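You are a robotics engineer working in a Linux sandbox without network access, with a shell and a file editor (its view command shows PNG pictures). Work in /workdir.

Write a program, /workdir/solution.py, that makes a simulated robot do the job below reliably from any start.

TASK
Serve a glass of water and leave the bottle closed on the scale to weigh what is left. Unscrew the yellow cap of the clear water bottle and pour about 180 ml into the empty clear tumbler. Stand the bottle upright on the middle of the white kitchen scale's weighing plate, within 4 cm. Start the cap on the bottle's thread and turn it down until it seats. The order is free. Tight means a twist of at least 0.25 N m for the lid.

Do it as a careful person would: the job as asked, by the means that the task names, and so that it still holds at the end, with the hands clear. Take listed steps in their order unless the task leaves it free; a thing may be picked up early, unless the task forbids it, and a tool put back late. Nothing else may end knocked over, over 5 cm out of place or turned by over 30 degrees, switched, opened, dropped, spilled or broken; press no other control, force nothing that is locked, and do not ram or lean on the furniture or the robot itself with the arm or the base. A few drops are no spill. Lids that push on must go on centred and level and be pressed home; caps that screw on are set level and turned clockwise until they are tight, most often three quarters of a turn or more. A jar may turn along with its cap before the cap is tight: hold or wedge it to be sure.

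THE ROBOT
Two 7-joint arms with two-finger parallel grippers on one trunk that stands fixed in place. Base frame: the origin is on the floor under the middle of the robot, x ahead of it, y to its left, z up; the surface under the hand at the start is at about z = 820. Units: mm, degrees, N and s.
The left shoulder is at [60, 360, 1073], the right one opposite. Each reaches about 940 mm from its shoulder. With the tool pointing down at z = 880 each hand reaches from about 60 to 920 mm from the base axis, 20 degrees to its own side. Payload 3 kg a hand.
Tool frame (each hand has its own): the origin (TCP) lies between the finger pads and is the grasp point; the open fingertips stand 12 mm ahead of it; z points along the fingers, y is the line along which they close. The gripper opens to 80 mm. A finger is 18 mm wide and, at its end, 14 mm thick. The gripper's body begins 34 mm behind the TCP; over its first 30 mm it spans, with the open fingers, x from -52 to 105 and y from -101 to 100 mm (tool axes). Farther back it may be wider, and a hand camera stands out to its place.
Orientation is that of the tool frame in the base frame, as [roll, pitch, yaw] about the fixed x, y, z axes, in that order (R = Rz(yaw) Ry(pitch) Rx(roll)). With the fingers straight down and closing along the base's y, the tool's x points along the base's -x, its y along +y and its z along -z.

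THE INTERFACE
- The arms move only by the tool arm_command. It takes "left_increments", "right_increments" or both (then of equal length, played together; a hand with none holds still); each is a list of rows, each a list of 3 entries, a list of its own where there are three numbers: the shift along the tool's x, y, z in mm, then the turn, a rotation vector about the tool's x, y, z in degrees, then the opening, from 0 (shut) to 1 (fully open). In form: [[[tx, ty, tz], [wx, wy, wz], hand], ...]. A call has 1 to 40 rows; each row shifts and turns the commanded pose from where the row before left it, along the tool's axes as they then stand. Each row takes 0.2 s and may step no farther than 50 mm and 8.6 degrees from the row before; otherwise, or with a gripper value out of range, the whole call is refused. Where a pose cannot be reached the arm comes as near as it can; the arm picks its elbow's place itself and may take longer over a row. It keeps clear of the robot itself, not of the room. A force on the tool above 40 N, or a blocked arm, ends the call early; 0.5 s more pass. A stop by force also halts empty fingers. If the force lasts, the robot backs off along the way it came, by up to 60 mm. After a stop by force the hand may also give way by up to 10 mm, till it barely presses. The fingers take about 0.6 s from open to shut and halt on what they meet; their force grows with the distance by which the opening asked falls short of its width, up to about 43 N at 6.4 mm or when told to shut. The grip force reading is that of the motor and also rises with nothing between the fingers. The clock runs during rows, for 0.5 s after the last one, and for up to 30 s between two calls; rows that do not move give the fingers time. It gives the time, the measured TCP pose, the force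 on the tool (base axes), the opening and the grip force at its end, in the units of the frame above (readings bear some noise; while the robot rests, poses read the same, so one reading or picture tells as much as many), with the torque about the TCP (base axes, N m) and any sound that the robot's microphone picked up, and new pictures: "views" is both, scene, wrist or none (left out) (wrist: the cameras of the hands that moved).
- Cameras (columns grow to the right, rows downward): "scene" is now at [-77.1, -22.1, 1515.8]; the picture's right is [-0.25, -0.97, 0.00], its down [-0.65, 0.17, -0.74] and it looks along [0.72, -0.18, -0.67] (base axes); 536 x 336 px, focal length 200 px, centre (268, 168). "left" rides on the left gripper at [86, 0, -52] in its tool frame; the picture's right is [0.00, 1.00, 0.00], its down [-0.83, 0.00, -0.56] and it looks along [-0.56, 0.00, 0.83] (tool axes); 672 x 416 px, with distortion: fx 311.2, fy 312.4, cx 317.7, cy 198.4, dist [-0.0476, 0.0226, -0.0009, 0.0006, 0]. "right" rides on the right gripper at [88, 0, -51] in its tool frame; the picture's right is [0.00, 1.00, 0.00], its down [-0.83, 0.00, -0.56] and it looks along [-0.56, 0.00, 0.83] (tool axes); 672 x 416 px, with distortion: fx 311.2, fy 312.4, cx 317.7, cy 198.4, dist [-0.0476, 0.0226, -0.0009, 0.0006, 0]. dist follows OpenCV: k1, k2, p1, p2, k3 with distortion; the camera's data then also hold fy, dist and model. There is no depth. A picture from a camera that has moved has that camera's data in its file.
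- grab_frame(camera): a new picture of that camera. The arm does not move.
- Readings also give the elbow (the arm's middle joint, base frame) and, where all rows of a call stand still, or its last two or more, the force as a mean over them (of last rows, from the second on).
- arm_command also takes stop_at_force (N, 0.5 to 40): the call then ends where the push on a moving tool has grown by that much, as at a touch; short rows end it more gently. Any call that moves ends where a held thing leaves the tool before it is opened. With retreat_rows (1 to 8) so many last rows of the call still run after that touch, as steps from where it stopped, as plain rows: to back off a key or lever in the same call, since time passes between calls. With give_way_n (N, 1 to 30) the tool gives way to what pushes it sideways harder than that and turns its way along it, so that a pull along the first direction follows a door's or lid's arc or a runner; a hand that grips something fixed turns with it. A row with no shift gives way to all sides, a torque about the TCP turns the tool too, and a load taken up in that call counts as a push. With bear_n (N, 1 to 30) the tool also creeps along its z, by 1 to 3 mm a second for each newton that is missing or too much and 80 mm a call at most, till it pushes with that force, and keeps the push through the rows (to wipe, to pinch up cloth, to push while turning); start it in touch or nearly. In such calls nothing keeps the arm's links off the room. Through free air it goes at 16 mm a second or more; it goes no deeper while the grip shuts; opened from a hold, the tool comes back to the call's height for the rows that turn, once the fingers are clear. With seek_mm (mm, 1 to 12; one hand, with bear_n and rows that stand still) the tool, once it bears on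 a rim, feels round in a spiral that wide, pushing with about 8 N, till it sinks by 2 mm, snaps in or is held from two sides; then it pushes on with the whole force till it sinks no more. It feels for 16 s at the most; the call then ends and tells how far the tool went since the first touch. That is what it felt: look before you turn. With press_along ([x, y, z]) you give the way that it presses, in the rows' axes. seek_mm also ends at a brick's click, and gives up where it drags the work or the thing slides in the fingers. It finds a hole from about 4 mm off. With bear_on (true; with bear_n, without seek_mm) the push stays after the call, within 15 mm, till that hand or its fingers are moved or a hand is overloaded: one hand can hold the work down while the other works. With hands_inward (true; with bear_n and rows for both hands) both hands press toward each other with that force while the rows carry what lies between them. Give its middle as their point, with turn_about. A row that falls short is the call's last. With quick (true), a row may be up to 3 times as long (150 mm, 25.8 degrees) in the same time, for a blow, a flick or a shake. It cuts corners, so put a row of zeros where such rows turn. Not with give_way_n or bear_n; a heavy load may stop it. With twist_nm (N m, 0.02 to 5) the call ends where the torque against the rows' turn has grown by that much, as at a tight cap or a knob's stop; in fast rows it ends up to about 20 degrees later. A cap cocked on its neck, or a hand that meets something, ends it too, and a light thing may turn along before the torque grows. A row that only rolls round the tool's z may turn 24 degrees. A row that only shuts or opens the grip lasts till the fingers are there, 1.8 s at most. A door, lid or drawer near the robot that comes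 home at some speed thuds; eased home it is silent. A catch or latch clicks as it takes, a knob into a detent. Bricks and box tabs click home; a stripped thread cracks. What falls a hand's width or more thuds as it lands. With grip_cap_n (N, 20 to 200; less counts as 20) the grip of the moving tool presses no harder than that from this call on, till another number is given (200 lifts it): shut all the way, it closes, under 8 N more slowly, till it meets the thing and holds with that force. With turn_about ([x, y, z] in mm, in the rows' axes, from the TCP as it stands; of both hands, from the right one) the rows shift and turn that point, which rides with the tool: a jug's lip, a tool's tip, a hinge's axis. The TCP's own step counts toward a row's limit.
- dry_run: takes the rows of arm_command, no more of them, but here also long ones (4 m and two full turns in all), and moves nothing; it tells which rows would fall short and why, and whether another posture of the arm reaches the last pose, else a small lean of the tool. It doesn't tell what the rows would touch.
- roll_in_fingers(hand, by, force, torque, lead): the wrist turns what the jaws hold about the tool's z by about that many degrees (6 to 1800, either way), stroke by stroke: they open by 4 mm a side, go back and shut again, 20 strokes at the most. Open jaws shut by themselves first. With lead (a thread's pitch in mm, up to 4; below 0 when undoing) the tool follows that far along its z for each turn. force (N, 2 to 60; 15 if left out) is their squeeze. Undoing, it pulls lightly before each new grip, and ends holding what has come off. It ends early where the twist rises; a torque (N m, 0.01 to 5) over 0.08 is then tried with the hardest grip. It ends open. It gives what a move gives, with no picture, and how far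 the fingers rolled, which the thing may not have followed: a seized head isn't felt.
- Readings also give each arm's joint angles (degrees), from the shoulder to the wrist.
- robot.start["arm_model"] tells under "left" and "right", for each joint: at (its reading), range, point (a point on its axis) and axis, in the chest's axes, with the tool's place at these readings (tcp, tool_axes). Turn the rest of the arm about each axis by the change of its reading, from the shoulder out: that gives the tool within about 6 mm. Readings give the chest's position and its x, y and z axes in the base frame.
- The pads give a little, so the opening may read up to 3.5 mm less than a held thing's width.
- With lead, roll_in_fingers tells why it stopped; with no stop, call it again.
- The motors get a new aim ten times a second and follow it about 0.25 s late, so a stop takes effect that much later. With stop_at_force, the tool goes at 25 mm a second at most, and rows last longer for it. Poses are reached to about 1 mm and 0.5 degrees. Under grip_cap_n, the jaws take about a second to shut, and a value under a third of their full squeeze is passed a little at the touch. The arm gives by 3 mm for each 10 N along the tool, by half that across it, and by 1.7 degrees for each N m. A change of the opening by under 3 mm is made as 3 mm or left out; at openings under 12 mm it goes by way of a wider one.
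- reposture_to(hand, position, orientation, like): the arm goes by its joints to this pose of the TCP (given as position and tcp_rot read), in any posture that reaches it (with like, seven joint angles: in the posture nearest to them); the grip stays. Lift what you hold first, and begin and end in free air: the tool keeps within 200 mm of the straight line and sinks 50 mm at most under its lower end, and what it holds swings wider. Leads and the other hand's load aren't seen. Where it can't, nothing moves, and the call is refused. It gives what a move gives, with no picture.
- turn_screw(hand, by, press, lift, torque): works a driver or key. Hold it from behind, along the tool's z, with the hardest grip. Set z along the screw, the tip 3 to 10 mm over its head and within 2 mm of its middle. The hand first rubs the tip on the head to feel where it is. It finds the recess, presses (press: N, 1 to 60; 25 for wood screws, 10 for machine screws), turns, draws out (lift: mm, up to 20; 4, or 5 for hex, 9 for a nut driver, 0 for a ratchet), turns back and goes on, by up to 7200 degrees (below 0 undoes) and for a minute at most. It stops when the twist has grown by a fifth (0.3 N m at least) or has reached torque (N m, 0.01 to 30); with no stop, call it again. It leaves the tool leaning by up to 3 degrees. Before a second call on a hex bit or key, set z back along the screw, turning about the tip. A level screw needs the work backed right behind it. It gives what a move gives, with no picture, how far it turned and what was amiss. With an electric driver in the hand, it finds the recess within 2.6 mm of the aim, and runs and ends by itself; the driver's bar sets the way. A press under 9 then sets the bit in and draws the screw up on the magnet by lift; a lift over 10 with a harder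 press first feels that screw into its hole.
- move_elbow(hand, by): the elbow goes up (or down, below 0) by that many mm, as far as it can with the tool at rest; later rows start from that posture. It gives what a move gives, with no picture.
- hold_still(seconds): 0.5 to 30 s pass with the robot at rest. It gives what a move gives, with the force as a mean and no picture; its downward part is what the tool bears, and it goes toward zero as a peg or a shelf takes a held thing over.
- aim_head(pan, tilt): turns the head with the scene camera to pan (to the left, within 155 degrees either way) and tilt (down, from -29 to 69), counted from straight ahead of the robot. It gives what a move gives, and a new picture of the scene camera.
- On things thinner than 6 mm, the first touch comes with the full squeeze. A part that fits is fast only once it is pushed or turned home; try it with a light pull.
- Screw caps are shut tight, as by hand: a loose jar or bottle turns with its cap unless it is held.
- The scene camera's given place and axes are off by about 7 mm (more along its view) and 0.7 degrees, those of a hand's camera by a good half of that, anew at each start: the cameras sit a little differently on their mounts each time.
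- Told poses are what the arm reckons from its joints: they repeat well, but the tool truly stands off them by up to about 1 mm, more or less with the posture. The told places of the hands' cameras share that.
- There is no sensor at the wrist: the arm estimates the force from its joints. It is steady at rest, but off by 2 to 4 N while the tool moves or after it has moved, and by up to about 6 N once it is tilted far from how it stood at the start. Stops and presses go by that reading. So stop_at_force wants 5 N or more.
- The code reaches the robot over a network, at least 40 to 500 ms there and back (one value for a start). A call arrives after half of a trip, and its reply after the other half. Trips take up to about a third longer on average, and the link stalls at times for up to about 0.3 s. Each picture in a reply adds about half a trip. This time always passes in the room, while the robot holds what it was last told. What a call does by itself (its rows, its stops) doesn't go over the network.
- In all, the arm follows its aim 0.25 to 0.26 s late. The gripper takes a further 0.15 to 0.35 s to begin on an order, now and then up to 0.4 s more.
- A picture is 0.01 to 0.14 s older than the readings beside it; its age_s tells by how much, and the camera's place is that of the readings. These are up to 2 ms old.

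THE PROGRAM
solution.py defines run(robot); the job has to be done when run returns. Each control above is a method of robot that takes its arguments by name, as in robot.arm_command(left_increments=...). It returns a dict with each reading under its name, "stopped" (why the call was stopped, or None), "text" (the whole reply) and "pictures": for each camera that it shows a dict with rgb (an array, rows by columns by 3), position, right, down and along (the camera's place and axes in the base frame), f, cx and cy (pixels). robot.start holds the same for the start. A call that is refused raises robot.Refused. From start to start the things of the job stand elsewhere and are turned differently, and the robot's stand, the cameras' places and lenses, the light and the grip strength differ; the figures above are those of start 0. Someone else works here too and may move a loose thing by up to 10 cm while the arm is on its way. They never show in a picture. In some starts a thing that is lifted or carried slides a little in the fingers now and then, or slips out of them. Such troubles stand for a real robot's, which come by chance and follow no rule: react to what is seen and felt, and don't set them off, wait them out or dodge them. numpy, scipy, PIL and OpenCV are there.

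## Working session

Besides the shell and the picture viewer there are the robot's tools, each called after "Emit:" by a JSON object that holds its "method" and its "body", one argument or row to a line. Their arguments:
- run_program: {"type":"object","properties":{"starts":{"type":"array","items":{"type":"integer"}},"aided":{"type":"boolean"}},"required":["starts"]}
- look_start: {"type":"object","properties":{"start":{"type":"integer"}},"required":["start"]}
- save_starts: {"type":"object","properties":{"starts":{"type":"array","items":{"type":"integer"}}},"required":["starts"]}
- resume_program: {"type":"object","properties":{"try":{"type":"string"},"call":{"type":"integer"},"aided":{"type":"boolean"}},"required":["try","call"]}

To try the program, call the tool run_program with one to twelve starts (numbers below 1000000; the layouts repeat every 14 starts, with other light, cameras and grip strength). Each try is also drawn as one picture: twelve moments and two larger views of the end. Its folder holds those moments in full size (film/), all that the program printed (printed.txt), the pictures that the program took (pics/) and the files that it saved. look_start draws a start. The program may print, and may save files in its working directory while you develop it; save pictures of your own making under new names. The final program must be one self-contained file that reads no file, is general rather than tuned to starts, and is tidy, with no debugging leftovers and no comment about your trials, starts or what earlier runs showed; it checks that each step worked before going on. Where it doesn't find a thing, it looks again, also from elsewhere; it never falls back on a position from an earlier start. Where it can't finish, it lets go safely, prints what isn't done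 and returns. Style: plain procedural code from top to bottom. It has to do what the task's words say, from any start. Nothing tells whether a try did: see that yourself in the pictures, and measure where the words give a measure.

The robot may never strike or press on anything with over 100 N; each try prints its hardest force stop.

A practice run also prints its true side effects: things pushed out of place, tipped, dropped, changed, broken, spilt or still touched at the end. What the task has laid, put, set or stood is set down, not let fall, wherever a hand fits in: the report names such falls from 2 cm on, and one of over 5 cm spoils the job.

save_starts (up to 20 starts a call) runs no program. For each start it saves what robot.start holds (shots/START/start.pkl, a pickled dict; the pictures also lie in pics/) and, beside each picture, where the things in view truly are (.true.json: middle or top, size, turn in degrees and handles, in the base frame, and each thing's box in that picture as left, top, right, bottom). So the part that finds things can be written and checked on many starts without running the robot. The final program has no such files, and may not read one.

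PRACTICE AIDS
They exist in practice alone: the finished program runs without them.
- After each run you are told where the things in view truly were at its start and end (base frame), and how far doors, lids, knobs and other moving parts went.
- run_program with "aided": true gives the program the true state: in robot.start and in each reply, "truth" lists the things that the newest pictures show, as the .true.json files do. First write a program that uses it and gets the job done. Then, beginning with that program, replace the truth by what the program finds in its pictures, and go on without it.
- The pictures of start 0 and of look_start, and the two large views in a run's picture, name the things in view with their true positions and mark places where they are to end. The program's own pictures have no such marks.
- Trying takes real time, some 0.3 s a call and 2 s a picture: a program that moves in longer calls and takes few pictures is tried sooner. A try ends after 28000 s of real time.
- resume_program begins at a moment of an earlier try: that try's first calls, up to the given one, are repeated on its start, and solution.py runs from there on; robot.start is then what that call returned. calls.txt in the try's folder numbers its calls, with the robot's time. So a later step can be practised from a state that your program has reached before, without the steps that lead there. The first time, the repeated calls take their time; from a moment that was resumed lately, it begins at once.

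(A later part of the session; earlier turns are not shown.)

Emit:
{"method": "run_program", "body": {
  "starts": [100,22],
  "aided": true
}}

```text
start 100: the program ran to its end; ended at 178 s after 148 calls; force stops 0; side effects: none; picture: runs/013_start100/film.png
truly, at the start (base frame, mm): water bottle middle [756.0, 176.0, 926.0], turned 115.0 degrees; tumbler middle [798.0, 52.0, 866.0], turned 144.0 degrees; kitchen scale pan top [747.0, -180.0, 838.0], turned -90.0 degrees; lid middle [756.0, 176.0, 1030.0], turned 115.0 degrees; kitchen scale tare button middle [643.0, -235.0, 839.0], slid to -0.0 (shut 0.0, open 2.0); sponge middle [679.0, 320.0, 836.0]; kitchen scale middle [729.0, -180.0, 829.0], turned -90.0 degrees
truly, at the end (base frame, mm): water bottle middle [645.0, -178.0, 944.0], turned 89.0 degrees; tumbler middle [798.0, 52.0, 866.0], turned 144.0 degrees; lid middle [645.0, -178.0, 1048.0], turned 120.0 degrees; kitchen scale tare button middle [643.0, -235.0, 839.0], slid to -0.0 (shut 0.0, open 2.0); kitchen scale middle [729.0, -180.0, 829.0], turned -90.0 degrees
truly, parts that move: kitchen scale tare button slides from 0 (shut) to 2 (open) mm: -0 at the start, -0 to -0 on the way, -0 at the end; spray bottle trigger turns from 0 (shut) to 20 (open) degrees: -0 at the start, -0 to -0 on the way, -0 at the end; top chest drawer slides from 0 (shut) to 343 (open) mm: 0 at the start, 0 to 0 on the way, 0 at the end; second chest drawer slides from 0 (shut) to 343 (open) mm: 0 at the start, 0 to 0 on the way, 0 at the end
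.0 47.9] q7 -73.8
      TRUE lid [748.0, -183.0, 1051.0] 124.0 0
125 arm L 1  t160.2 w397 p[745.7 -183.2 935.6] e[10.7 -89.7 157.4] F[4.8 3.8 1.9] M[-0.06 0.37 -0.05] g[80.0 47.9] q7 -35.7
      TRUE water bottle [741.0, -191.0, 947.0] 103.0 1
      TRUE lid [741.0, -190.0, 1050.0] 133.0 1
126 arm L 3  t161.3 w399 p[686.9 -170.4 935.6] e[11.2 -89.7 156.8] F[2.9 3.6 1.5] M[0.3 0.31 -0.14] g[80.0 47.9] q7 -30.5
      TRUE water bottle [683.0, -178.0, 947.0] 103.0 1
      TRUE lid [683.0, -176.0, 1050.0] 133.0 1
127 arm L 4  t162.8 w401 p[568.6 -144.6 993.2] e[19.2 -89.7 148.8] F[2.7 4.3 3.6] M[-0.03 0.14 -0.06] g[80.0 47.9] q7 -29.4
      TRUE water bottle [645.0, -178.0, 944.0] 89.0 0
      TRUE lid [645.0, -178.0, 1048.0] 120.0 0
128 grab_frame L  
   SEEN bottle [ 645.8 -181.4  838. ] glass [802.  52. 911.]
129 arm L 3  t164.7 w404 p[495.8 -150.1 997.5] e[133.7 -89.6 34.5] F[2.0 4.5 2.5] M[0.11 0.38 -0.12] g[80.0 47.9] q7 -30.2
130 grab_frame L  
   SEEN bottle [ 648.6 -181.7  838. ] glass None
131 arm L 2  t166.4 w407 p[449.9 -139.5 1028.4] e[-99.1 -89.6 -93.0] F[2.8 2.2 2.6] M[0.03 0.22 0.24] g[80.0 47.9] q7 -32.7
132 grab_frame L  
   SEEN bottle [ 647.1 -180.8  838. ] glass None
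133 dry_run R 1 
      TEXT every row is in reach
134 grab_frame R  
   SEEN weight None
135 dry_run R 1 
      TEXT every row is in reach
136 arm R 3  t168.6 w411 p[513.1 -349.1 1210.6] e[-179.7 1.4 -128.4] F[-0.4 1.0 -0.2] M[0.02 -0.09 -0.05] g[80.0 47.9] q7 -51.7
137 grab_frame R  
   SEEN weight None
138 dry_run R 1 
      TEXT every row is in reach
139 arm R 3  t170.2 w413 p[478.7 -285.3 1209.5] e[179.9 -0.6 -148.1] F[0.7 2.0 0.8] M[-0.14 0.07 -0.17] g[80.0 47.9] q7 -25.6
140 grab_frame R  
   SEEN weight None
141 dry_run R 1 
      TEXT every row is in reach
142 arm R 5  t173.0 w416 p[492.9 -467.6 1225.6] e[180.0 10.8 -117.7] F[-1.8 1.0 0.5] M[-0.2 -0.33 -0.05] g[80.0 47.9] q7 -77.9
143 grab_frame R  
   SEEN weight None
144 dry_run R 1 
      TEXT every row is in reach
145 arm R 6  t175.2 w419 p[351.7 -271.6 1223.6] e[-179.8 9.7 -163.4] F[-0.8 1.3 -0.1] M[-0.16 -0.16 -0.23] g[80.0 47.9] q7 -15.2
146 grab_frame R  
   SEEN weight None
Stopped: the weight is not to be seen.
147 arm R 1  t177.2 w421 p[351.8 -271.7 1224.7] e[179.9 9.6 -163.0] F[-0.8 1.0 0.6] M[-0.13 -0.03 -0.16] g[80.0 47.9] q7 -15.6
148 arm R 3  t178.3 w423 p[351.0 -272.9 1269.6] e[179.9 9.6 -163.1] F[-0.1 1.6 -0.9] M[-0.08 -0.03 -0.2] g[80.0 47.9] q7 -14.9
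Not done: leaving it on the middle of the scale.

start 22: the program crashed; ended at 123 s after 81 calls; force stops 0; side effects: water/cap is still touched; picture: runs/013_start22/film.png
truly, at the start (base frame, mm): water bottle middle [789.0, 122.0, 926.0], turned 20.0 degrees; tumbler middle [648.0, -13.0, 866.0], turned -97.0 degrees; kitchen scale pan top [747.0, -180.0, 838.0], turned -90.0 degrees; kitchen scale tare button middle [643.0, -235.0, 839.0], slid to -0.0 (shut 0.0, open 2.0); kitchen scale middle [729.0, -180.0, 829.0], turned -90.0 degrees; lid middle [789.0, 122.0, 1030.0], turned 20.0 degrees
truly, at the end (base frame, mm): water bottle middle [748.0, -164.0, 944.0], turned -20.0 degrees; tumbler middle [648.0, -13.0, 866.0], turned -97.0 degrees; kitchen scale pan top [747.0, -180.0, 838.0], turned -90.0 degrees; lid middle [390.0, -167.0, 1251.0], turned 131.0 degrees; kitchen scale middle [729.0, -180.0, 829.0], turned -90.0 degrees; top chest drawer middle [718.0, 100.0, 696.0], slid to 0.0 (shut 0.0, open 343.0)
truly, parts that move: kitchen scale tare button slides from 0 (shut) to 2 (open) mm: -0 at the start, -0 to -0 on the way, -0 at the end; spray bottle trigger turns from 0 (shut) to 20 (open) degrees: -0 at the start, -0 to -0 on the way, -0 at the end; top chest drawer slides from 0 (shut) to 343 (open) mm: 0 at the start, 0 to 0 on the way, 0 at the end; second chest drawer slides from 0 (shut) to 343 (open) mm: 0 at the start, 0 to 0 on the way, 0 at the end
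water bottle [748.0, -163.0, 945.0] -20.0 0
 80 arm L 1  t121.4 w205 p[742.6 -163.2 933.8] e[77.7 -90.0 107.3] F[0.3 1.8 1.5] M[-0.57 0.47 -0.24] g[80.1 30.4] q7 -47.1
      TRUE water bottle [748.0, -164.0, 944.0] -20.0 0
 81 arm L 3  t122.8 w208 p[682.9 -167.9 933.3] e[80.2 -90.0 104.8] F[0.3 1.2 1.0] M[-0.44 0.48 -0.14] g[80.1 30.4] q7 -42.8
Traceback (most recent call last):
  File "solution.py", line 883, in run
    served = serve(bot, seen, full)
  File "solution.py", line 727, in serve
    grams = bring_to_scale(bot, seen, (now + error - 4, then + error))
  File "solution.py", line 671, in bring_to_scale
    pour(bot, seen, *tilts)
    ~~~~^^^^^^^^^^^^^^^^^^^
  File "solution.py", line 709, in pour
    glass, seen.mouth = search(bot, glass_and_mouth, rim + UP * 130, "glass")
                        ~~~~~~^^^^^^^^^^^^^^^^^^^^^^^^^^^^^^^^^^^^^^^^^^^^^^^
  File "solution.py", line 501, in search
    raise Trouble(f"the {what} is not to be seen")
<run_path>.Trouble: the glass is not to be seen

During handling of the above exception, another exception occurred:

Traceback (most recent call last):
  File "solution.py", line 936, in run
    _run(Logged(robot))
    ~~~~^^^^^^^^^^^^^^^
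  File "solution.py", line 897, in run
    let_go_safely(bot, seen)
    ~~~~~~~~~~~~~^^^^^^^^^^^
  File "solution.py", line 866, in let_go_safely
    put_down(bot, seen)
    ~~~~~~~~^^^^^^^^^^^
  File "solution.py", line 849, in put_cap_away
    spots = sorted(block((620, 880), (-200, 200), (TABLE + 30, TABLE + 30)),
                   ~~~~~^^^^^^^^^^^^^^^^^^^^^^^^^^^^^^^^^^^^^^^^^^^^^^^^^^^
  File "solution.py", line 96, in block
    return np.array(list(product(*(np.linspace(a, b, 2 + (b - a) // 20) for a, b in spans))))
                         ~~~~~~~^^^^^^^^^^^^^^^^^^^^^^^^^^^^^^^^^^^^^^^^^^^^^^^^^^^^^^^^^^^
  File "solution.py", line 96, in <genexpr>
    return np.array(list(product(*(np.linspace(a, b, 2 + (b - a) // 20) for a, b in spans))))
                                   ~~~~~~~~~~~^^^^^^^^^^^^^^^^^^^^^^^^^
TypeError: 'float' object cannot be interpreted as an integer
```

```bash
cd /workdir; grep -v -E "TEXT every row|dry_run" runs/013_start100/printed.txt | cut -c1-200 | head -230
```

```text
      TRUE water bottle [756.0, 176.0, 926.0] 115.0 0
      TRUE tumbler [798.0, 52.0, 866.0] 144.0 0
      TRUE kitchen scale pan [747.0, -180.0, 838.0] -90.0 None
      TRUE lid [756.0, 176.0, 1030.0] 115.0 0
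      TRUE sponge [679.0, 320.0, 836.0] None None
  1 arm R 6  t2.0 w1 p[588.5 -61.8 1247.0] e[179.9 12.1 -134.9] F[-1.4 1.8 1.5] M[-0.18 -0.32 -0.2] g[80.0 80.0] q7 -17.3
  2 reposture_to L   t5.1 w3 p[560.4 210.2 1179.8] e[-179.5 -75.3 19.6] F[2.3 3.0 3.6] M[-0.43 0.48 0.3] g[80.0 80.0] q7 -61.5
  3 grab_frame L  
  4 grab_frame R  
   SEEN [757.  174.7 820. ] [800.  52. 911.] [ 744.5 -179.4  838. ] [ 846.5  442.  1025. ]
   CHOSE (np.float64(3.1125244036921824), 115.0) 36.7
  6 arm L 4  t8.2 w8 p[683.0 169.8 1074.5] e[127.3 -89.6 55.7] F[2.8 3.7 3.7] M[-0.18 0.33 0.03] g[80.0 80.0] q7 -21.8
      TRUE spray bottle [849.0, 440.0, 955.0] -120.0 0
  7 grab_frame L  
   SEEN bottle [756.5 173.3 820. ] glass [798.  50. 911.]
  8 arm L 2  t9.4 w10 p[683.4 170.0 991.4] e[-147.3 -90.0 -29.7] F[2.5 3.9 3.7] M[-0.2 0.43 0.0] g[80.0 80.0] q7 -15.9
  9 grab_frame L  
   SEEN bottle [755.9 172.9 820. ] glass [798.  50. 911.]
 10 arm L 2  t10.6 w12 p[693.4 169.4 934.4] e[-6.0 -90.0 -170.9] F[5.1 4.4 3.4] M[-0.16 0.35 -0.13] g[80.0 80.0] q7 -12.8
 11 arm L 3  t11.7 w13 p[752.9 173.2 934.1] e[-154.1 -90.0 -22.7] F[1.5 3.4 2.3] M[-0.34 0.2 0.08] g[80.0 80.0] q7 -13.7
 12 arm L 1  t12.9 w14 p[752.9 173.8 935.0] e[66.8 -90.0 116.5] F[2.8 4.4 5.7] M[-0.35 0.4 0.05] g[59.3 80.0] q7 -13.8
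      TRUE water bottle [756.0, 174.0, 927.0] 114.0 1
      TRUE lid [756.0, 173.0, 1030.0] 114.0 1
 13 arm L 2  t13.8 w15 p[753.1 172.9 946.4] e[-161.7 -89.8 -15.1] F[2.6 4.0 -1.5] M[-0.28 0.15 -0.13] g[59.3 80.0] q7 -14.4
      TRUE water bottle [756.0, 173.0, 938.0] 114.0 1
      TRUE lid [756.0, 172.0, 1042.0] 114.0 1
 14 arm L 5  t15.4 w17 p[752.7 173.7 1064.6] e[-32.7 -89.8 -144.0] F[2.7 2.6 -1.9] M[-0.17 0.19 0.07] g[59.3 80.0] q7 -21.3
      TRUE water bottle [756.0, 174.0, 1056.0] 114.0 1
      TRUE lid [755.0, 173.0, 1160.0] 114.0 1
      TEXT right hand would fall short: row 1 (row 1: the arm is stretched; short by 24.0 mm and 7.0 degrees; no clear posture reaches the last pose from here; it does with the tool turned by [1.0, -2
 17 arm R 5  t17.1 w19 p[695.5 -16.4 1273.4] e[-179.7 37.6 -107.1] F[-3.1 1.0 3.0] M[-0.2 -0.5 -0.3] g[59.3 80.0] q7 -57.8
      TRUE lid [755.0, 172.0, 1160.0] 114.0 1
 18 grab_frame R  
      TRUE lid [755.0, 172.0, 1159.0] 114.0 1
   SEEN bottle's neck [94.9 -0.   3.6]
 20 arm R 9  t19.8 w24 p[582.4 -360.9 1214.3] e[179.9 3.8 -107.9] F[-1.2 1.7 1.8] M[-0.2 -0.19 -0.11] g[59.3 80.0] q7 -73.8
      TRUE lid [755.0, 173.0, 1159.0] 114.0 1
   CHOSE (array([ 744.5, -179.4,  838. ]), np.float64(-10.24035198417873)) 34.8
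 22 arm L 11  t23.0 w28 p[743.1 -178.5 1066.8] e[-34.4 -89.9 -155.8] F[2.1 2.7 -0.9] M[-0.2 0.34 0.18] g[59.3 80.0] q7 -46.7
      TRUE water bottle [746.0, -179.0, 1058.0] 101.0 1
      TRUE lid [746.0, -180.0, 1162.0] 101.0 1
      TRUE lid [745.0, -181.0, 1162.0] 101.0 1
 24 grab_frame R  
      TRUE water bottle [746.0, -180.0, 1059.0] 101.0 1
   SEEN scale (array([ 644., -181.,  838.]), array([[ 1.,  0.,  0.],
       [-0.,  1.,  0.],
       [ 0.,  0.,  1.]]))
 25 arm L 3  t24.9 w32 p[741.2 -179.0 1001.1] e[168.8 -89.7 1.2] F[3.8 3.9 -1.1] M[0.01 0.39 -0.05] g[59.3 80.0] q7 -41.7
      TRUE water bottle [744.0, -180.0, 993.0] 101.0 0
      TRUE lid [745.0, -180.0, 1096.0] 101.0 0
 26 arm L 21 {'stop_at_force': 5} t29.1 w37 p[741.2 -178.7 955.2] e[-18.9 -90.0 -171.1] F[1.5 3.1 0.4] M[-0.04 0.34 0.06] g[58.5 80.0] q7 -38.2
      STOP stopped in row 19 (left hand): the force on the tool changed by as much as was asked; the commanded pose now lies on the row's line, as far along as t
      TRUE water bottle [745.0, -179.0, 945.0] 97.0 0
      TRUE lid [745.0, -179.0, 1048.0] 97.0 0
 27 arm L 1  t30.3 w39 p[741.2 -178.7 955.4] e[-18.0 -89.9 -172.0] F[1.6 2.9 3.4] M[-0.02 0.29 0.14] g[79.4 80.0] q7 -38.2
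      TRUE water bottle [745.0, -179.0, 944.0] 97.0 0
 28 arm L 3  t31.5 w40 p[681.5 -168.6 955.1] e[174.1 -90.0 -4.2] F[4.2 1.5 2.7] M[0.09 0.25 0.06] g[79.4 80.0] q7 -33.5
 29 arm L 4  t32.9 w41 p[564.4 -146.9 992.4] e[-40.0 -90.0 -150.1] F[3.5 3.0 3.4] M[-0.1 0.26 0.07] g[79.4 80.0] q7 -31.3
 30 grab_frame L  
   SEEN bottle [ 749.7 -181.9  838. ] glass [802.  52. 911.]
   OCR [4 2 7] [[92.0, 51.0], [94.0, 64.0], [94.0, 69.0]]
   WEIGHT 427 off 2.7865188893282324
   CHOSE (np.float64(-10.158067628169249), 95.0) 104.4
 32 arm L 4  t35.1 w44 p[678.4 -169.0 1092.7] e[-114.9 -90.0 -75.0] F[1.6 4.2 1.4] M[-0.31 0.1 -0.08] g[79.4 80.0] q7 -43.9
 33 grab_frame L  
   SEEN bottle [ 745.2 -181.6  838. ] glass None
 34 arm L 2  t36.3 w46 p[673.0 -169.5 1009.0] e[10.0 -89.7 159.4] F[2.3 2.9 1.4] M[-0.12 0.17 0.19] g[79.4 80.0] q7 -36.0
 35 grab_frame L  
   SEEN bottle [ 744.2 -182.   838. ] glass None
 36 arm L 3  t37.8 w47 p[681.6 -170.7 933.1] e[-120.1 -90.0 -70.0] F[4.4 3.6 1.8] M[0.0 0.13 0.07] g[79.4 80.0] q7 -32.8
 37 arm L 4  t39.1 w48 p[741.9 -181.3 932.5] e[-23.9 -90.0 -166.1] F[2.4 2.1 3.4] M[-0.15 0.28 0.06] g[79.4 80.0] q7 -37.5
 38 arm L 1  t40.3 w49 p[741.8 -181.2 932.8] e[146.4 -90.0 23.6] F[3.1 4.0 4.1] M[-0.07 0.33 -0.09] g[59.5 80.0] q7 -37.4
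      TRUE water bottle [744.0, -181.0, 944.0] 96.0 0
      TRUE lid [744.0, -181.0, 1048.0] 96.0 0
 39 arm R 6  t42.8 w54 p[744.2 -183.7 1097.4] e[180.0 -0.1 -95.3] F[-1.3 2.5 0.4] M[-0.3 -0.12 -0.09] g[58.5 80.0] q7 -69.3
      TRUE water bottle [745.0, -181.0, 944.0] 94.0 0
      TRUE lid [745.0, -181.0, 1048.0] 94.0 0
 40 grab_frame R  
 41 arm R 9  t45.5 w60 p[743.7 -183.3 1097.2] e[179.8 0.1 85.0] F[-0.1 0.8 0.0] M[0.07 -0.15 -0.18] g[58.1 80.0] q7 104.4
 42 grab_frame R  
   SEEN neck [ 744.8 -181.   838. ] [ 745.5 -181.1  838. ]
 43 arm R 1  t47.1 w63 p[745.6 -179.7 1070.9] e[-179.7 0.2 84.9] F[-0.5 1.5 2.6] M[-0.19 -0.16 -0.05] g[58.1 80.0] q7 104.6
 44 arm R 1  t48.3 w64 p[745.6 -179.6 1071.2] e[-179.8 0.2 84.9] F[-0.4 1.6 2.6] M[-0.21 -0.14 -0.08] g[58.1 48.1] q7 104.6
 45 arm R 2  t49.3 w66 p[744.4 -181.1 1052.2] e[-179.8 0.2 84.9] F[-0.9 2.4 1.7] M[-0.19 -0.16 0.13] g[58.1 48.1] q7 104.4
 46 arm R 1  t50.0 w67 p[745.4 -181.0 1052.3] e[-179.8 0.2 84.3] F[-1.7 2.3 1.5] M[-0.26 -0.22 0.03] g[58.1 48.1] q7 104.9
 47 arm R 1  t51.2 w69 p[745.2 -180.9 1052.3] e[-179.7 0.2 84.3] F[-2.2 2.5 1.5] M[-0.27 -0.24 0.03] g[58.1 30.8] q7 104.9
      TRUE water bottle [745.0, -181.0, 945.0] 94.0 0
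 48 arm R 7  t53.1 w73 p[745.3 -180.9 1052.6] e[-179.8 0.1 114.4] F[0.8 1.2 3.7] M[-0.17 -0.05 -0.12] g[58.1 30.8] q7 76.2
      TRUE water bottle [745.0, -181.0, 944.0] 94.0 0
      TRUE lid [745.0, -181.0, 1048.0] 124.0 0
 49 arm R 23  t58.3 w85 p[744.6 -181.5 1055.7] e[-179.7 0.1 24.7] F[0.6 3.7 3.2] M[-0.1 0.09 -0.13] g[58.1 30.8] q7 -183.0
      TRUE water bottle [745.0, -181.0, 945.0] 94.0 0
      TRUE lid [745.0, -182.0, 1051.0] 35.0 1
 50 arm R 5 {'stop_at_force': 8} t59.9 w88 p[745.6 -182.0 1068.6] e[-179.8 0.1 24.4] F[0.1 2.0 -0.1] M[-0.21 0.01 -0.12] g[58.1 30.8] q7 -182.9
      TRUE lid [746.0, -182.0, 1064.0] 34.0 1
 51 arm R 2  t60.9 w90 p[745.0 -181.5 1103.5] e[-179.8 0.1 24.4] F[-0.3 1.7 -0.1] M[-0.17 -0.03 -0.15] g[58.1 30.8] q7 -183.2
      TRUE lid [746.0, -182.0, 1099.0] 34.0 1
 52 arm R 6  t62.8 w94 p[745.4 -181.7 1103.8] e[179.9 -0.1 -103.4] F[-0.7 2.1 1.6] M[-0.28 -0.03 -0.15] g[58.1 30.8] q7 -60.0
      TRUE water bottle [745.0, -181.0, 944.0] 94.0 0
      TRUE lid [745.0, -183.0, 1099.0] -95.0 1
      TRUE water bottle [745.0, -181.0, 945.0] 94.0 0
      TRUE lid [746.0, -183.0, 1099.0] -95.0 1
 54 arm R 6  t65.5 w100 p[585.1 -360.8 1214.6] e[179.8 3.6 -108.1] F[-0.2 1.7 0.3] M[-0.19 -0.04 0.04] g[58.1 30.8] q7 -74.0
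      TRUE water bottle [745.0, -181.0, 944.0] 94.0 0
      TRUE lid [585.0, -362.0, 1210.0] -100.0 5
 55 arm L 2  t66.6 w102 p[741.6 -181.0 943.9] e[166.7 -89.6 3.1] F[2.0 3.4 -2.5] M[-0.06 0.17 -0.08] g[58.1 30.8] q7 -38.0
      TRUE water bottle [745.0, -181.0, 955.0] 94.0 0
 56 arm L 5  t68.2 w105 p[741.3 -181.1 1044.6] e[-70.3 -90.0 -119.8] F[2.9 4.4 -2.2] M[-0.1 0.18 -0.18] g[58.1 30.8] q7 -44.5
      TRUE water bottle [745.0, -181.0, 1056.0] 94.0 0
 58 arm R 5  t70.5 w109 p[681.5 -350.2 1270.4] e[179.9 36.7 -110.8] F[-2.9 1.2 2.2] M[-0.12 -0.46 -0.37] g[58.1 30.8] q7 -83.9
      TRUE lid [682.0, -349.0, 1266.0] -100.0 38
 59 grab_frame R  
   SEEN bottle's neck [113.9  -0.    3.5]
   CHOSE 14.328692867804167 12.8
 61 arm L 12  t73.8 w117 p[766.2 168.8 1049.5] e[111.0 -89.9 83.3] F[2.5 3.3 -0.4] M[-0.24 0.44 0.06] g[58.1 30.8] q7 -30.3
      TRUE water bottle [769.0, 170.0, 1055.0] 120.0 0
      TRUE lid [683.0, -348.0, 1266.0] -100.0 38
      TEXT right hand would fall short: row 1 (row 1: the arm is stretched; short by 25.0 mm and 2.0 degrees; no clear posture reaches the last pose from here; it does with the tool turned by [-3.0, -
      TRUE water bottle [769.0, 170.0, 1056.0] 120.0 0
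      TRUE water bottle [770.0, 171.0, 1056.0] 120.0 0
      TRUE lid [683.0, -347.0, 1266.0] -100.0 38
 64 arm R 5  t75.5 w120 p[711.9 -129.1 1242.0] e[-179.8 19.8 -115.8] F[-1.7 1.3 2.6] M[-0.23 -0.23 -0.22] g[58.1 30.8] q7 -49.9
      TRUE water bottle [769.0, 170.0, 1056.0] 120.0 0
      TRUE lid [712.0, -129.0, 1237.0] -107.0 21
 65 grab_frame R  
      TRUE water bottle [769.0, 171.0, 1056.0] 120.0 0
      TRUE lid [712.0, -128.0, 1237.0] -107.0 21
   SEEN glass [798.  52. 911.]
 66 arm L 13  t78.8 w127 p[765.0 169.9 963.0] e[-90.1 -35.0 -75.7] F[2.2 5.2 -1.2] M[-0.46 0.28 0.04] g[58.1 30.8] q7 -76.7
      TRUE water bottle [769.0, 166.0, 967.0] 129.0 55
      TRUE lid [713.0, -129.0, 1237.0] -107.0 21
      TEXT right hand would fall short: row 1 (row 1: the arm is stretched; short by 15.0 mm and 4.0 degrees; no clear posture reaches the last pose from here; it does with the tool turned by [-3.0, -
      TRUE water bottle [770.0, 166.0, 967.0] 129.0 55
      TRUE lid [713.0, -129.0, 1236.0] -107.0 21
 69 grab_frame R  
   SEEN glass None
 71 arm R 3  t80.4 w131 p[669.6 -74.3 1238.7] e[-180.0 17.8 -135.6] F[-2.4 0.9 0.6] M[-0.03 -0.29 -0.39] g[58.1 30.8] q7 -21.8
      TRUE water bottle [769.0, 166.0, 967.0] 129.0 55
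      TRUE lid [670.0, -74.0, 1234.0] -127.0 19
 72 grab_frame R  
   SEEN glass None
 74 arm R 5  t82.2 w135 p[711.7 -254.9 1256.2] e[179.9 28.4 -106.3] F[-1.7 2.7 1.2] M[-0.35 -0.27 -0.22] g[58.1 30.8] q7 -75.2
      TRUE water bottle [770.0, 166.0, 967.0] 129.0 55
      TRUE lid [712.0, -254.0, 1252.0] -97.0 30
 75 grab_frame R  
   SEEN glass None
      TRUE water bottle [770.0, 165.0, 967.0] 129.0 55
 77 arm R 6  t84.3 w140 p[538.1 -92.8 1254.2] e[-179.6 27.2 -150.5] F[-1.2 1.2 1.1] M[0.11 -0.25 -0.23] g[58.1 30.8] q7 -5.0
      TRUE water bottle [769.0, 166.0, 967.0] 129.0 55
      TRUE lid [540.0, -93.0, 1250.0] -141.0 28
 78 grab_frame R  
   SEEN glass (array([796.,  50., 911.]), array([111.1,  -0. ,  -4.5]))
 79 arm L 9  t86.8 w149 p[771.0 166.0 963.6] e[-89.6 -16.1 -75.7] F[1.4 3.9 -0.2] M[-0.22 0.44 0.03] g[58.1 30.8] q7 -95.4
      TRUE water bottle [776.0, 161.0, 965.0] 149.0 74
      TRUE lid [540.0, -93.0, 1249.0] -141.0 28
 80 arm L 40  t95.4 w203 p[771.2 165.8 963.7] e[-89.8 -2.3 -75.7] F[1.4 3.2 -1.5] M[-0.42 0.15 0.05] g[58.1 30.8] q7 -108.6
      TRUE water bottle [776.0, 160.0, 964.0] -174.0 88
 81 arm L 9  t97.7 w226 p[771.1 165.8 963.7] e[-89.8 -2.3 -75.7] F[1.3 3.3 -1.2] M[-0.42 0.14 0.05] g[58.1 30.8] q7 -108.6
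   TILT 87.7 asked 87.41250000000001
 82 arm L 20  t102.3 w255 p[771.1 167.4 1048.2] e[-158.6 -89.6 -6.9] F[1.8 3.9 1.9] M[-0.29 0.47 0.02] g[58.1 30.8] q7 -31.1
      TRUE water bottle [774.0, 169.0, 1054.0] 120.0 1
 84 arm R 7  t105.1 w265 p[584.6 -362.4 1215.0] e[179.5 3.6 -108.4] F[-0.9 1.1 2.3] M[-0.1 -0.12 0.0] g[58.1 30.8] q7 -73.0
      TRUE water bottle [774.0, 169.0, 1055.0] 120.0 1
      TRUE lid [584.0, -363.0, 1210.0] -100.0 5
   CHOSE (array([ 747. , -181.3,  838. ]), np.float64(-10.235062690251937)) 35.2
 86 arm L 10  t108.0 w273 p[744.0 -181.2 1052.3] e[80.1 -90.0 89.6] F[2.1 4.0 1.3] M[-0.08 0.37 -0.15] g[58.1 30.8] q7 -45.1
      TRUE water bottle [748.0, -181.0, 1058.0] 95.0 0
 88 grab_frame R  
      TRUE water bottle [747.0, -181.0, 1058.0] 95.0 0
      TRUE lid [584.0, -364.0, 1210.0] -100.0 5
   SEEN scale (array([ 643. , -181.5,  838. ]), array([[ 1., -0.,  0.],
       [ 0.,  1.,  0.],
       [ 0.,  0.,  1.]]))
 89 arm L 3  t109.7 w279 p[743.3 -181.0 985.5] e[-180.0 -90.0 -10.4] F[2.2 4.0 0.0] M[-0.13 0.19 -0.09] g[58.1 30.8] q7 -40.2
      TRUE water bottle [747.0, -181.0, 991.0] 95.0 0
      TRUE lid [584.0, -363.0, 1210.0] -100.0 5
 90 arm L 21 {'stop_at_force': 5} t113.9 w288 p[743.9 -181.4 938.9] e[-5.6 -90.0 175.1] F[3.6 2.5 1.4] M[-0.16 0.35 0.35] g[58.1 30.8] q7 -37.5
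      STOP stopped in row 18 (left hand): the force on the tool changed by as much as was asked; the commanded pose now lies on the row's line, as far along as t
      TRUE water bottle [748.0, -181.0, 945.0] 95.0 0
 91 arm L 1  t115.1 w291 p[744.0 -181.3 939.1] e[-17.2 -90.0 -173.2] F[3.1 2.2 4.1] M[-0.07 0.38 0.38] g[80.0 30.8] q7 -37.5
      TRUE water bottle [747.0, -181.0, 944.0] 95.0 0
 92 arm L 3  t116.2 w293 p[685.4 -170.4 939.1] e[150.3 -90.0 19.1] F[1.2 2.4 2.8] M[0.02 0.25 0.15] g[80.0 30.8] q7 -32.5
 93 arm L 4  t117.6 w296 p[567.0 -147.5 991.4] e[175.7 -89.9 -6.2] F[2.5 1.7 4.0] M[0.08 0.47 0.19] g[80.0 30.8] q7 -31.0
 94 grab_frame L  
   SEEN bottle [ 752.1 -184.1  838. ] glass [802.  52. 911.]
   OCR [2 4 3] [[94.0, 66.0], [93.0, 54.0], [95.0, 76.0]]
   WEIGHT 243 off 5.626737146029469
The glass holds 178 ml.
   CHOSE (np.float64(-10.17397495632877), 95.0) 101.6
 96 arm L 4  t119.8 w302 p[679.7 -170.7 1093.9] e[-0.9 -90.0 170.8] F[2.4 4.2 3.3] M[0.0 0.28 -0.03] g[80.0 30.8] q7 -44.0
 97 grab_frame L  
   SEEN bottle [ 747.4 -183.3  838. ] glass None
 98 arm L 2  t121.0 w304 p[675.4 -170.9 1009.0] e[16.4 -89.8 153.5] F[3.0 3.2 4.2] M[-0.09 0.44 0.1] g[80.0 30.8] q7 -36.4
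 99 grab_frame L  
      TRUE lid [584.0, -364.0, 1210.0] -100.0 5
   SEEN bottle [ 747.3 -183.6  838. ] glass None
100 arm L 3  t122.3 w307 p[685.0 -173.2 933.4] e[15.0 -89.6 154.8] F[2.0 3.3 3.0] M[0.0 0.35 0.02] g[80.0 30.8] q7 -32.5
101 arm L 4  t123.7 w309 p[744.7 -182.7 931.7] e[115.6 -89.7 54.3] F[3.4 3.2 2.9] M[-0.09 0.32 0.01] g[80.0 30.8] q7 -37.3
      TRUE lid [584.0, -363.0, 1210.0] -100.0 5
102 arm L 1  t124.8 w311 p[744.6 -182.7 932.4] e[-154.2 -89.8 -35.9] F[2.8 4.1 4.9] M[-0.04 0.36 0.06] g[57.8 30.8] q7 -37.7
      TRUE water bottle [747.0, -183.0, 945.0] 96.0 0
103 arm R 6  t126.8 w318 p[746.9 -182.8 1096.1] e[179.8 0.0 -152.1] F[-0.9 1.1 0.9] M[-0.09 -0.05 -0.14] g[59.1 30.8] q7 -14.3
      TRUE lid [746.0, -184.0, 1092.0] -144.0 1
104 grab_frame R  
      TRUE lid [747.0, -184.0, 1092.0] -144.0 1
105 arm R 9  t129.3 w327 p[747.0 -183.8 1097.1] e[179.9 0.1 27.4] F[-1.1 2.5 0.5] M[-0.29 -0.14 -0.09] g[58.0 30.8] q7 -186.6
      TRUE water bottle [747.0, -183.0, 944.0] 95.0 0
      TRUE lid [748.0, -184.0, 1092.0] 36.0 1
106 grab_frame R  
   SEEN neck [ 747.1 -182.3  838. ] [ 747.6 -183.5  838. ]
107 grab_frame R  
   SEEN cap [-0.1  0.  -0.4]
108 arm R 1  t131.1 w334 p[747.8 -183.6 1068.0] e[-179.7 -0.1 28.3] F[0.2 1.9 -0.2] M[-0.16 -0.02 -0.15] g[58.0 30.8] q7 -187.4
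      TRUE lid [749.0, -184.0, 1063.0] 37.0 1
109 arm R 10 {'stop_at_force': 6} t133.3 w339 p[747.2 -182.1 1056.0] e[-180.0 0.0 28.3] F[-1.1 3.2 0.2] M[-0.24 -0.1 -0.11] g[58.0 30.8] q7 -187.0
      STOP stopped in row 8 (right hand): the force on the tool changed by as much as was asked; the commanded pose now lies on the row's line, as far along as t
      TRUE water bottle [748.0, -183.0, 945.0] 95.0 0
      TRUE lid [748.0, -182.0, 1051.0] 37.0 0
   TOUCH 4.383533941823089
110 arm R 1  t134.1 w341 p[747.2 -182.1 1056.0] e[-180.0 0.0 28.3] F[-1.2 3.1 0.4] M[-0.25 -0.09 -0.09] g[58.0 30.8] q7 -187.0
111 arm R 22 {'twist_nm': 0.5 'turn_about': [-0.13069540117195622 0.0 -0.3835339418230789]} t139.1 w358 p[748.1 -182.2 1054.1] e[-179.8 -0.2 -141.8] F[0.0 4.1 3.7] M[-0.28 -0.17 -0.03] g[58.0 30.8] q7
      TRUE water bottle [747.0, -183.0, 944.0] 95.0 0
      TRUE lid [747.0, -183.0, 1049.0] -133.0 0
112 arm R 5 {'stop_at_force': 8} t140.6 w362 p[748.0 -182.3 1057.3] e[-179.9 -0.1 -141.5] F[-2.1 2.4 -1.8] M[-0.07 -0.28 -0.01] g[60.0 30.8] q7 -24.0
      STOP stopped in row 5 (right hand): the force on the tool changed by as much as was asked; the commanded pose now lies on the row's line, as far along as t
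      TRUE water bottle [748.0, -183.0, 948.0] 97.0 0
      TRUE lid [747.0, -184.0, 1052.0] -133.0 0
113 arm R 1  t141.3 w363 p[748.2 -182.5 1055.6] e[-180.0 -0.1 -142.0] F[-2.0 2.5 3.3] M[-0.12 -0.19 -0.08] g[60.0 30.8] q7 -23.6
      TRUE water bottle [747.0, -183.0, 946.0] 97.0 0
      TRUE lid [748.0, -184.0, 1051.0] -134.0 0
```

View /workdir/runs/013_start100/film.png

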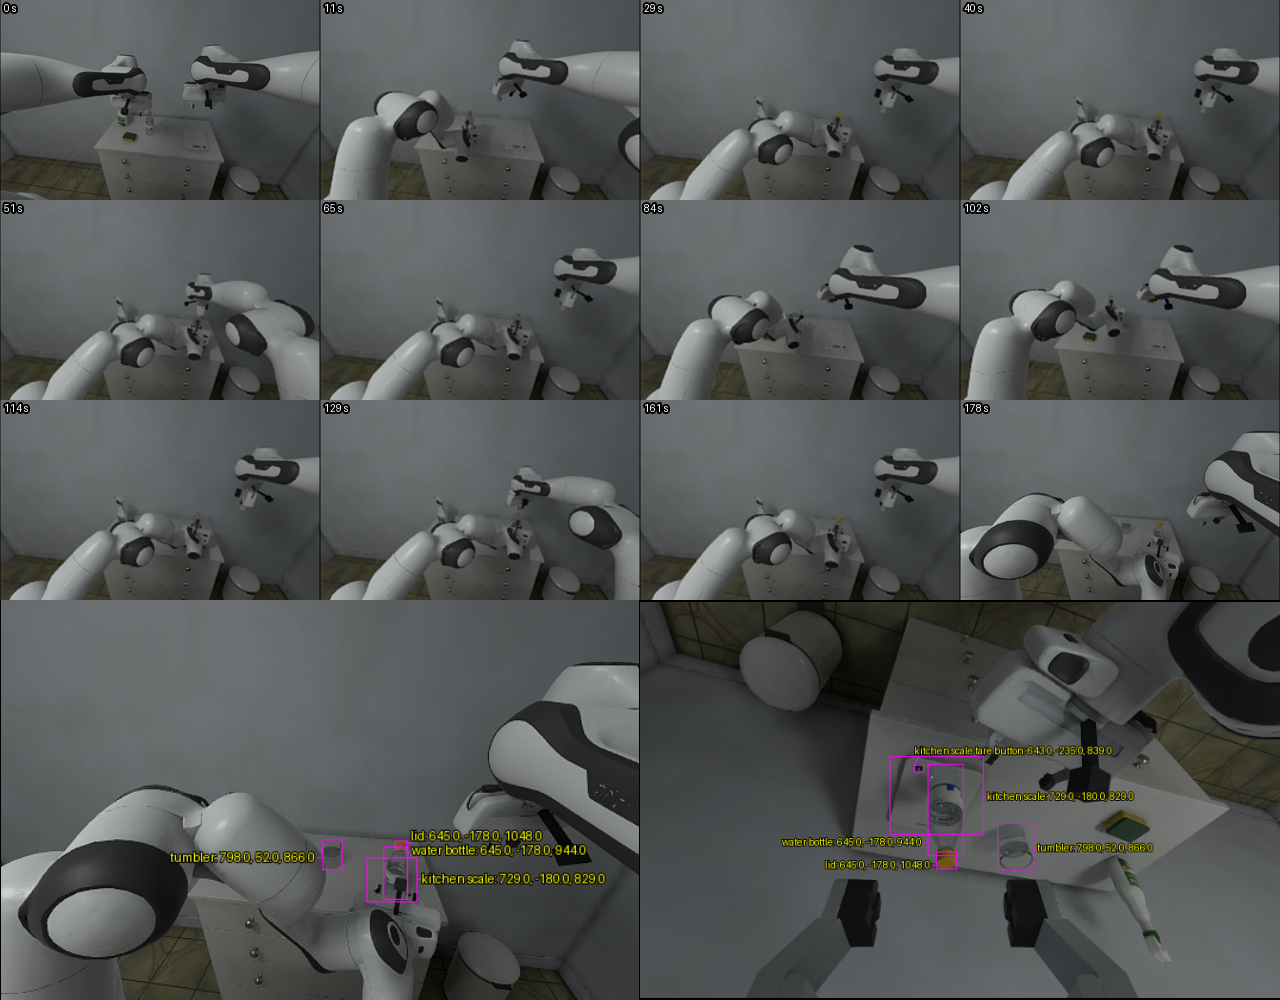

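```bash
cd /workdir; ls; ls runs; wc -l src/*.py; cat dev/mk.sh; cat src/a_*.py
```

```text
dev
m0.png
m1.png
m2.png
m3.png
mont.py
pics
runs
shots
solution.py
src
src_v1
start0
summ.py
z.png
002_start0
003_start0
004_start0
005_start0
007_start0
008_start1
008_start12
009_start22
010_start22
011_start22
012_start22
013_start100
013_start22
  125 src/a_head.py
  208 src/b_vision.py
   72 src/c_motion.py
   75 src/d_plan.py
  418 src/e_steps.py
  898 total
#!/bin/bash
cd /workdir; cat src/[a-e]_*.py dev/wrap.py > solution.py
"""Pour a glass of water and leave the bottle, closed, on the kitchen scale.

The left hand holds the bottle from the side and pours. The right hand works the cap and
lends its camera. The scale's own display tells how much there is and how much was poured.
Units: mm, degrees, N, grams. A pose is a pair (position, rotation matrix).
"""
from itertools import product
from types import SimpleNamespace

import cv2
import numpy as np
from scipy.optimize import least_squares
from scipy.spatial.transform import Rotation

UP = np.array([0.0, 0.0, 1.0])
SHOULDER = {"left": np.array([60.0, 360.0, 1073.0]), "right": np.array([60.0, -360.0, 1073.0])}

# The things. Heights on the bottle count from its foot.
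TABLE, TABLE_EDGE = 820.0, 555.0
PLATE = TABLE + 18
RIM, RIM_RADIUS = TABLE + 91, 39.0
COLLAR, SPRAY_TOP, SPRAY_RADIUS = TABLE + 205, TABLE + 275, 62.0
RING, MOUTH, CAP_GRIP = 199.0, 213.0, 214.0
LEAD = 4.0
SERVING, CAP_WEIGHT = 180, 6

# The tilt at which the open bottle stops running, by what it then weighs.
WEIGHTS = (60, 115, 155, 190, 227, 259, 300, 355, 407, 460, 500)
TILTS = (99, 94.5, 92.2, 90.3, 88.2, 86.4, 84.7, 82.2, 79.1, 74.5, 66)
DRY_TILT = 55

# The display's figures from 0 to 9: rows of ink values.
FIGURES = (
    "00022100 02688730 05854871 18710593 28600495 39600495 39600495 38710494 27821693 04976971 01577620",
    "00145200 03699400 16679400 12159300 00059300 00059400 00059400 00059300 02269521 16789874 03444443",
    "01234210 14888851 27744783 13201684 00003883 00037841 01478411 13773001 37852111 49988774 25566653",
    "00244200 15888850 38734882 13201782 00034861 00179830 00035871 12100594 48511694 17977972 02566520",
    "00013420 00037851 00268961 01476861 03654861 15623861 48524872 59878996 24346974 00013862 00002431",
    "02333320 27988762 27832220 28710000 38867630 38977982 13211595 00000496 36512695 27977972 02577520",
    "00356410 04888861 27832661 39511110 49767630 49855871 49600593 39500593 17722782 04877850 00244300",
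    "13334432 27888984 12234783 00003861 00016830 00048500 00278300 00497100 01595000 01694000 01452000",
    "00244200 05888850 28844882 28711782 16844861 03899830 17855871 49500594 49611694 27977972 02566520",
    "00344200 05877840 28722771 39500593 39500694 17855894 03676794 01111593 16623872 16888840 01465300")

# Openings that give the full squeeze, yet don't shut on the neck should the thing slip.
ON_BOTTLE, ON_CAP = 50 / 80, 22 / 80

# Where the left hand takes the bottle; the heights of the carried foot, the pouring hand and
# the watching camera.
POUR_GRIP, CARRY_GRIP, TOP_GRIP = 95.0, 115.0, 209.0
CARRY_LEVEL, POUR_LEVEL, LOOKOUT = RIM + 38, RIM + 53, RIM + 350


class Trouble(Exception):
    """The job can't go on; the message says why."""


class Slipped(Trouble):
    """The bottle has left the fingers."""


# ---------------------------------------------------------------- geometry

def turned(axis, degrees):
    return Rotation.from_rotvec(np.multiply(axis, degrees), degrees=True).as_matrix()


def heading(vector):
    return np.degrees(np.arctan2(vector[1], vector[0]))


def sideways(azimuth):
    """Fingers level along the azimuth, camera on top."""
    return turned(UP, azimuth) @ [[0, 0, 1], [0, -1, 0], [1, 0, 0]]


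def downward(azimuth):
    """Fingers straight down, camera looking along the azimuth."""
    return turned(UP, azimuth) @ np.diag([-1.0, 1.0, -1.0])


def aimed(eye, target):
    """The pose that puts a hand's camera at the eye and aims it at the target."""
    sight = np.subtract(target, eye)
    dip = np.degrees(np.arctan2(-sight[2], np.hypot(*sight[:2])))
    rotation = downward(heading(sight)) @ turned([0, 1, 0], dip - 56)
    return eye - rotation @ [87, 0, -52], rotation


def circle(radius, z, count=48):
    a = np.linspace(0, 2 * np.pi, count, endpoint=False)
    return np.column_stack([radius * np.cos(a), radius * np.sin(a), np.full(count, z)])


def block(*spans):
    return np.array(list(product(*(np.linspace(a, b, 2 + (b - a) // 20) for a, b in spans))))


def between(a, b, count):
    """So many poses in even steps from a to b, b included."""
    turn = Rotation.from_matrix(a[1].T @ b[1]).as_rotvec(degrees=True)
    return [(a[0] + (b[0] - a[0]) * k / count, a[1] @ turned(turn, k / count))
            for k in range(1, count + 1)]


def raised(pose, height):
    return pose[0] + UP * height, pose[1]


def apart(a, b):
    return np.hypot(*np.subtract(a[:2], b[:2]))


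RING_SHAPE = np.vstack([circle(15.1, 197), circle(15.1, 200.5)])
CAP_SHAPE = np.vstack([circle(15.1, 197), circle(15.5, 203), circle(15.5, 214), circle(14, 216)])
BOTTLE_SHAPE = np.vstack([circle(32, z, 12) for z in (0, 45, 90, 133)] + [circle(15, MOUTH, 12)])
HAND_SHAPE = np.vstack([
    block((-9, 9), (40, 56), (-34, 12)), block((-9, 9), (-56, -40), (-34, 12)),
    block((-32, 32), (-102, 102), (-100, -34)), block((32, 105), (-18, 18), (-72, -34)),
    block((-46, 46), (-46, 90), (-155, -100)), block((-55, 55), (-55, 55), (-330, -155))])
FOREARM_SHAPE = np.vstack([circle(52, z, 12) for z in (0, 40, 80, 120)] + [block((40, 200), (-40, 40), (60, 110))])
HELD_CAP_SHAPE = np.vstack([circle(16, 13), circle(16, 2), circle(14, 0)])
PADS = np.array([[0.4, -44.3, 2.2], [0.4, 45.1, 2.2]])
```

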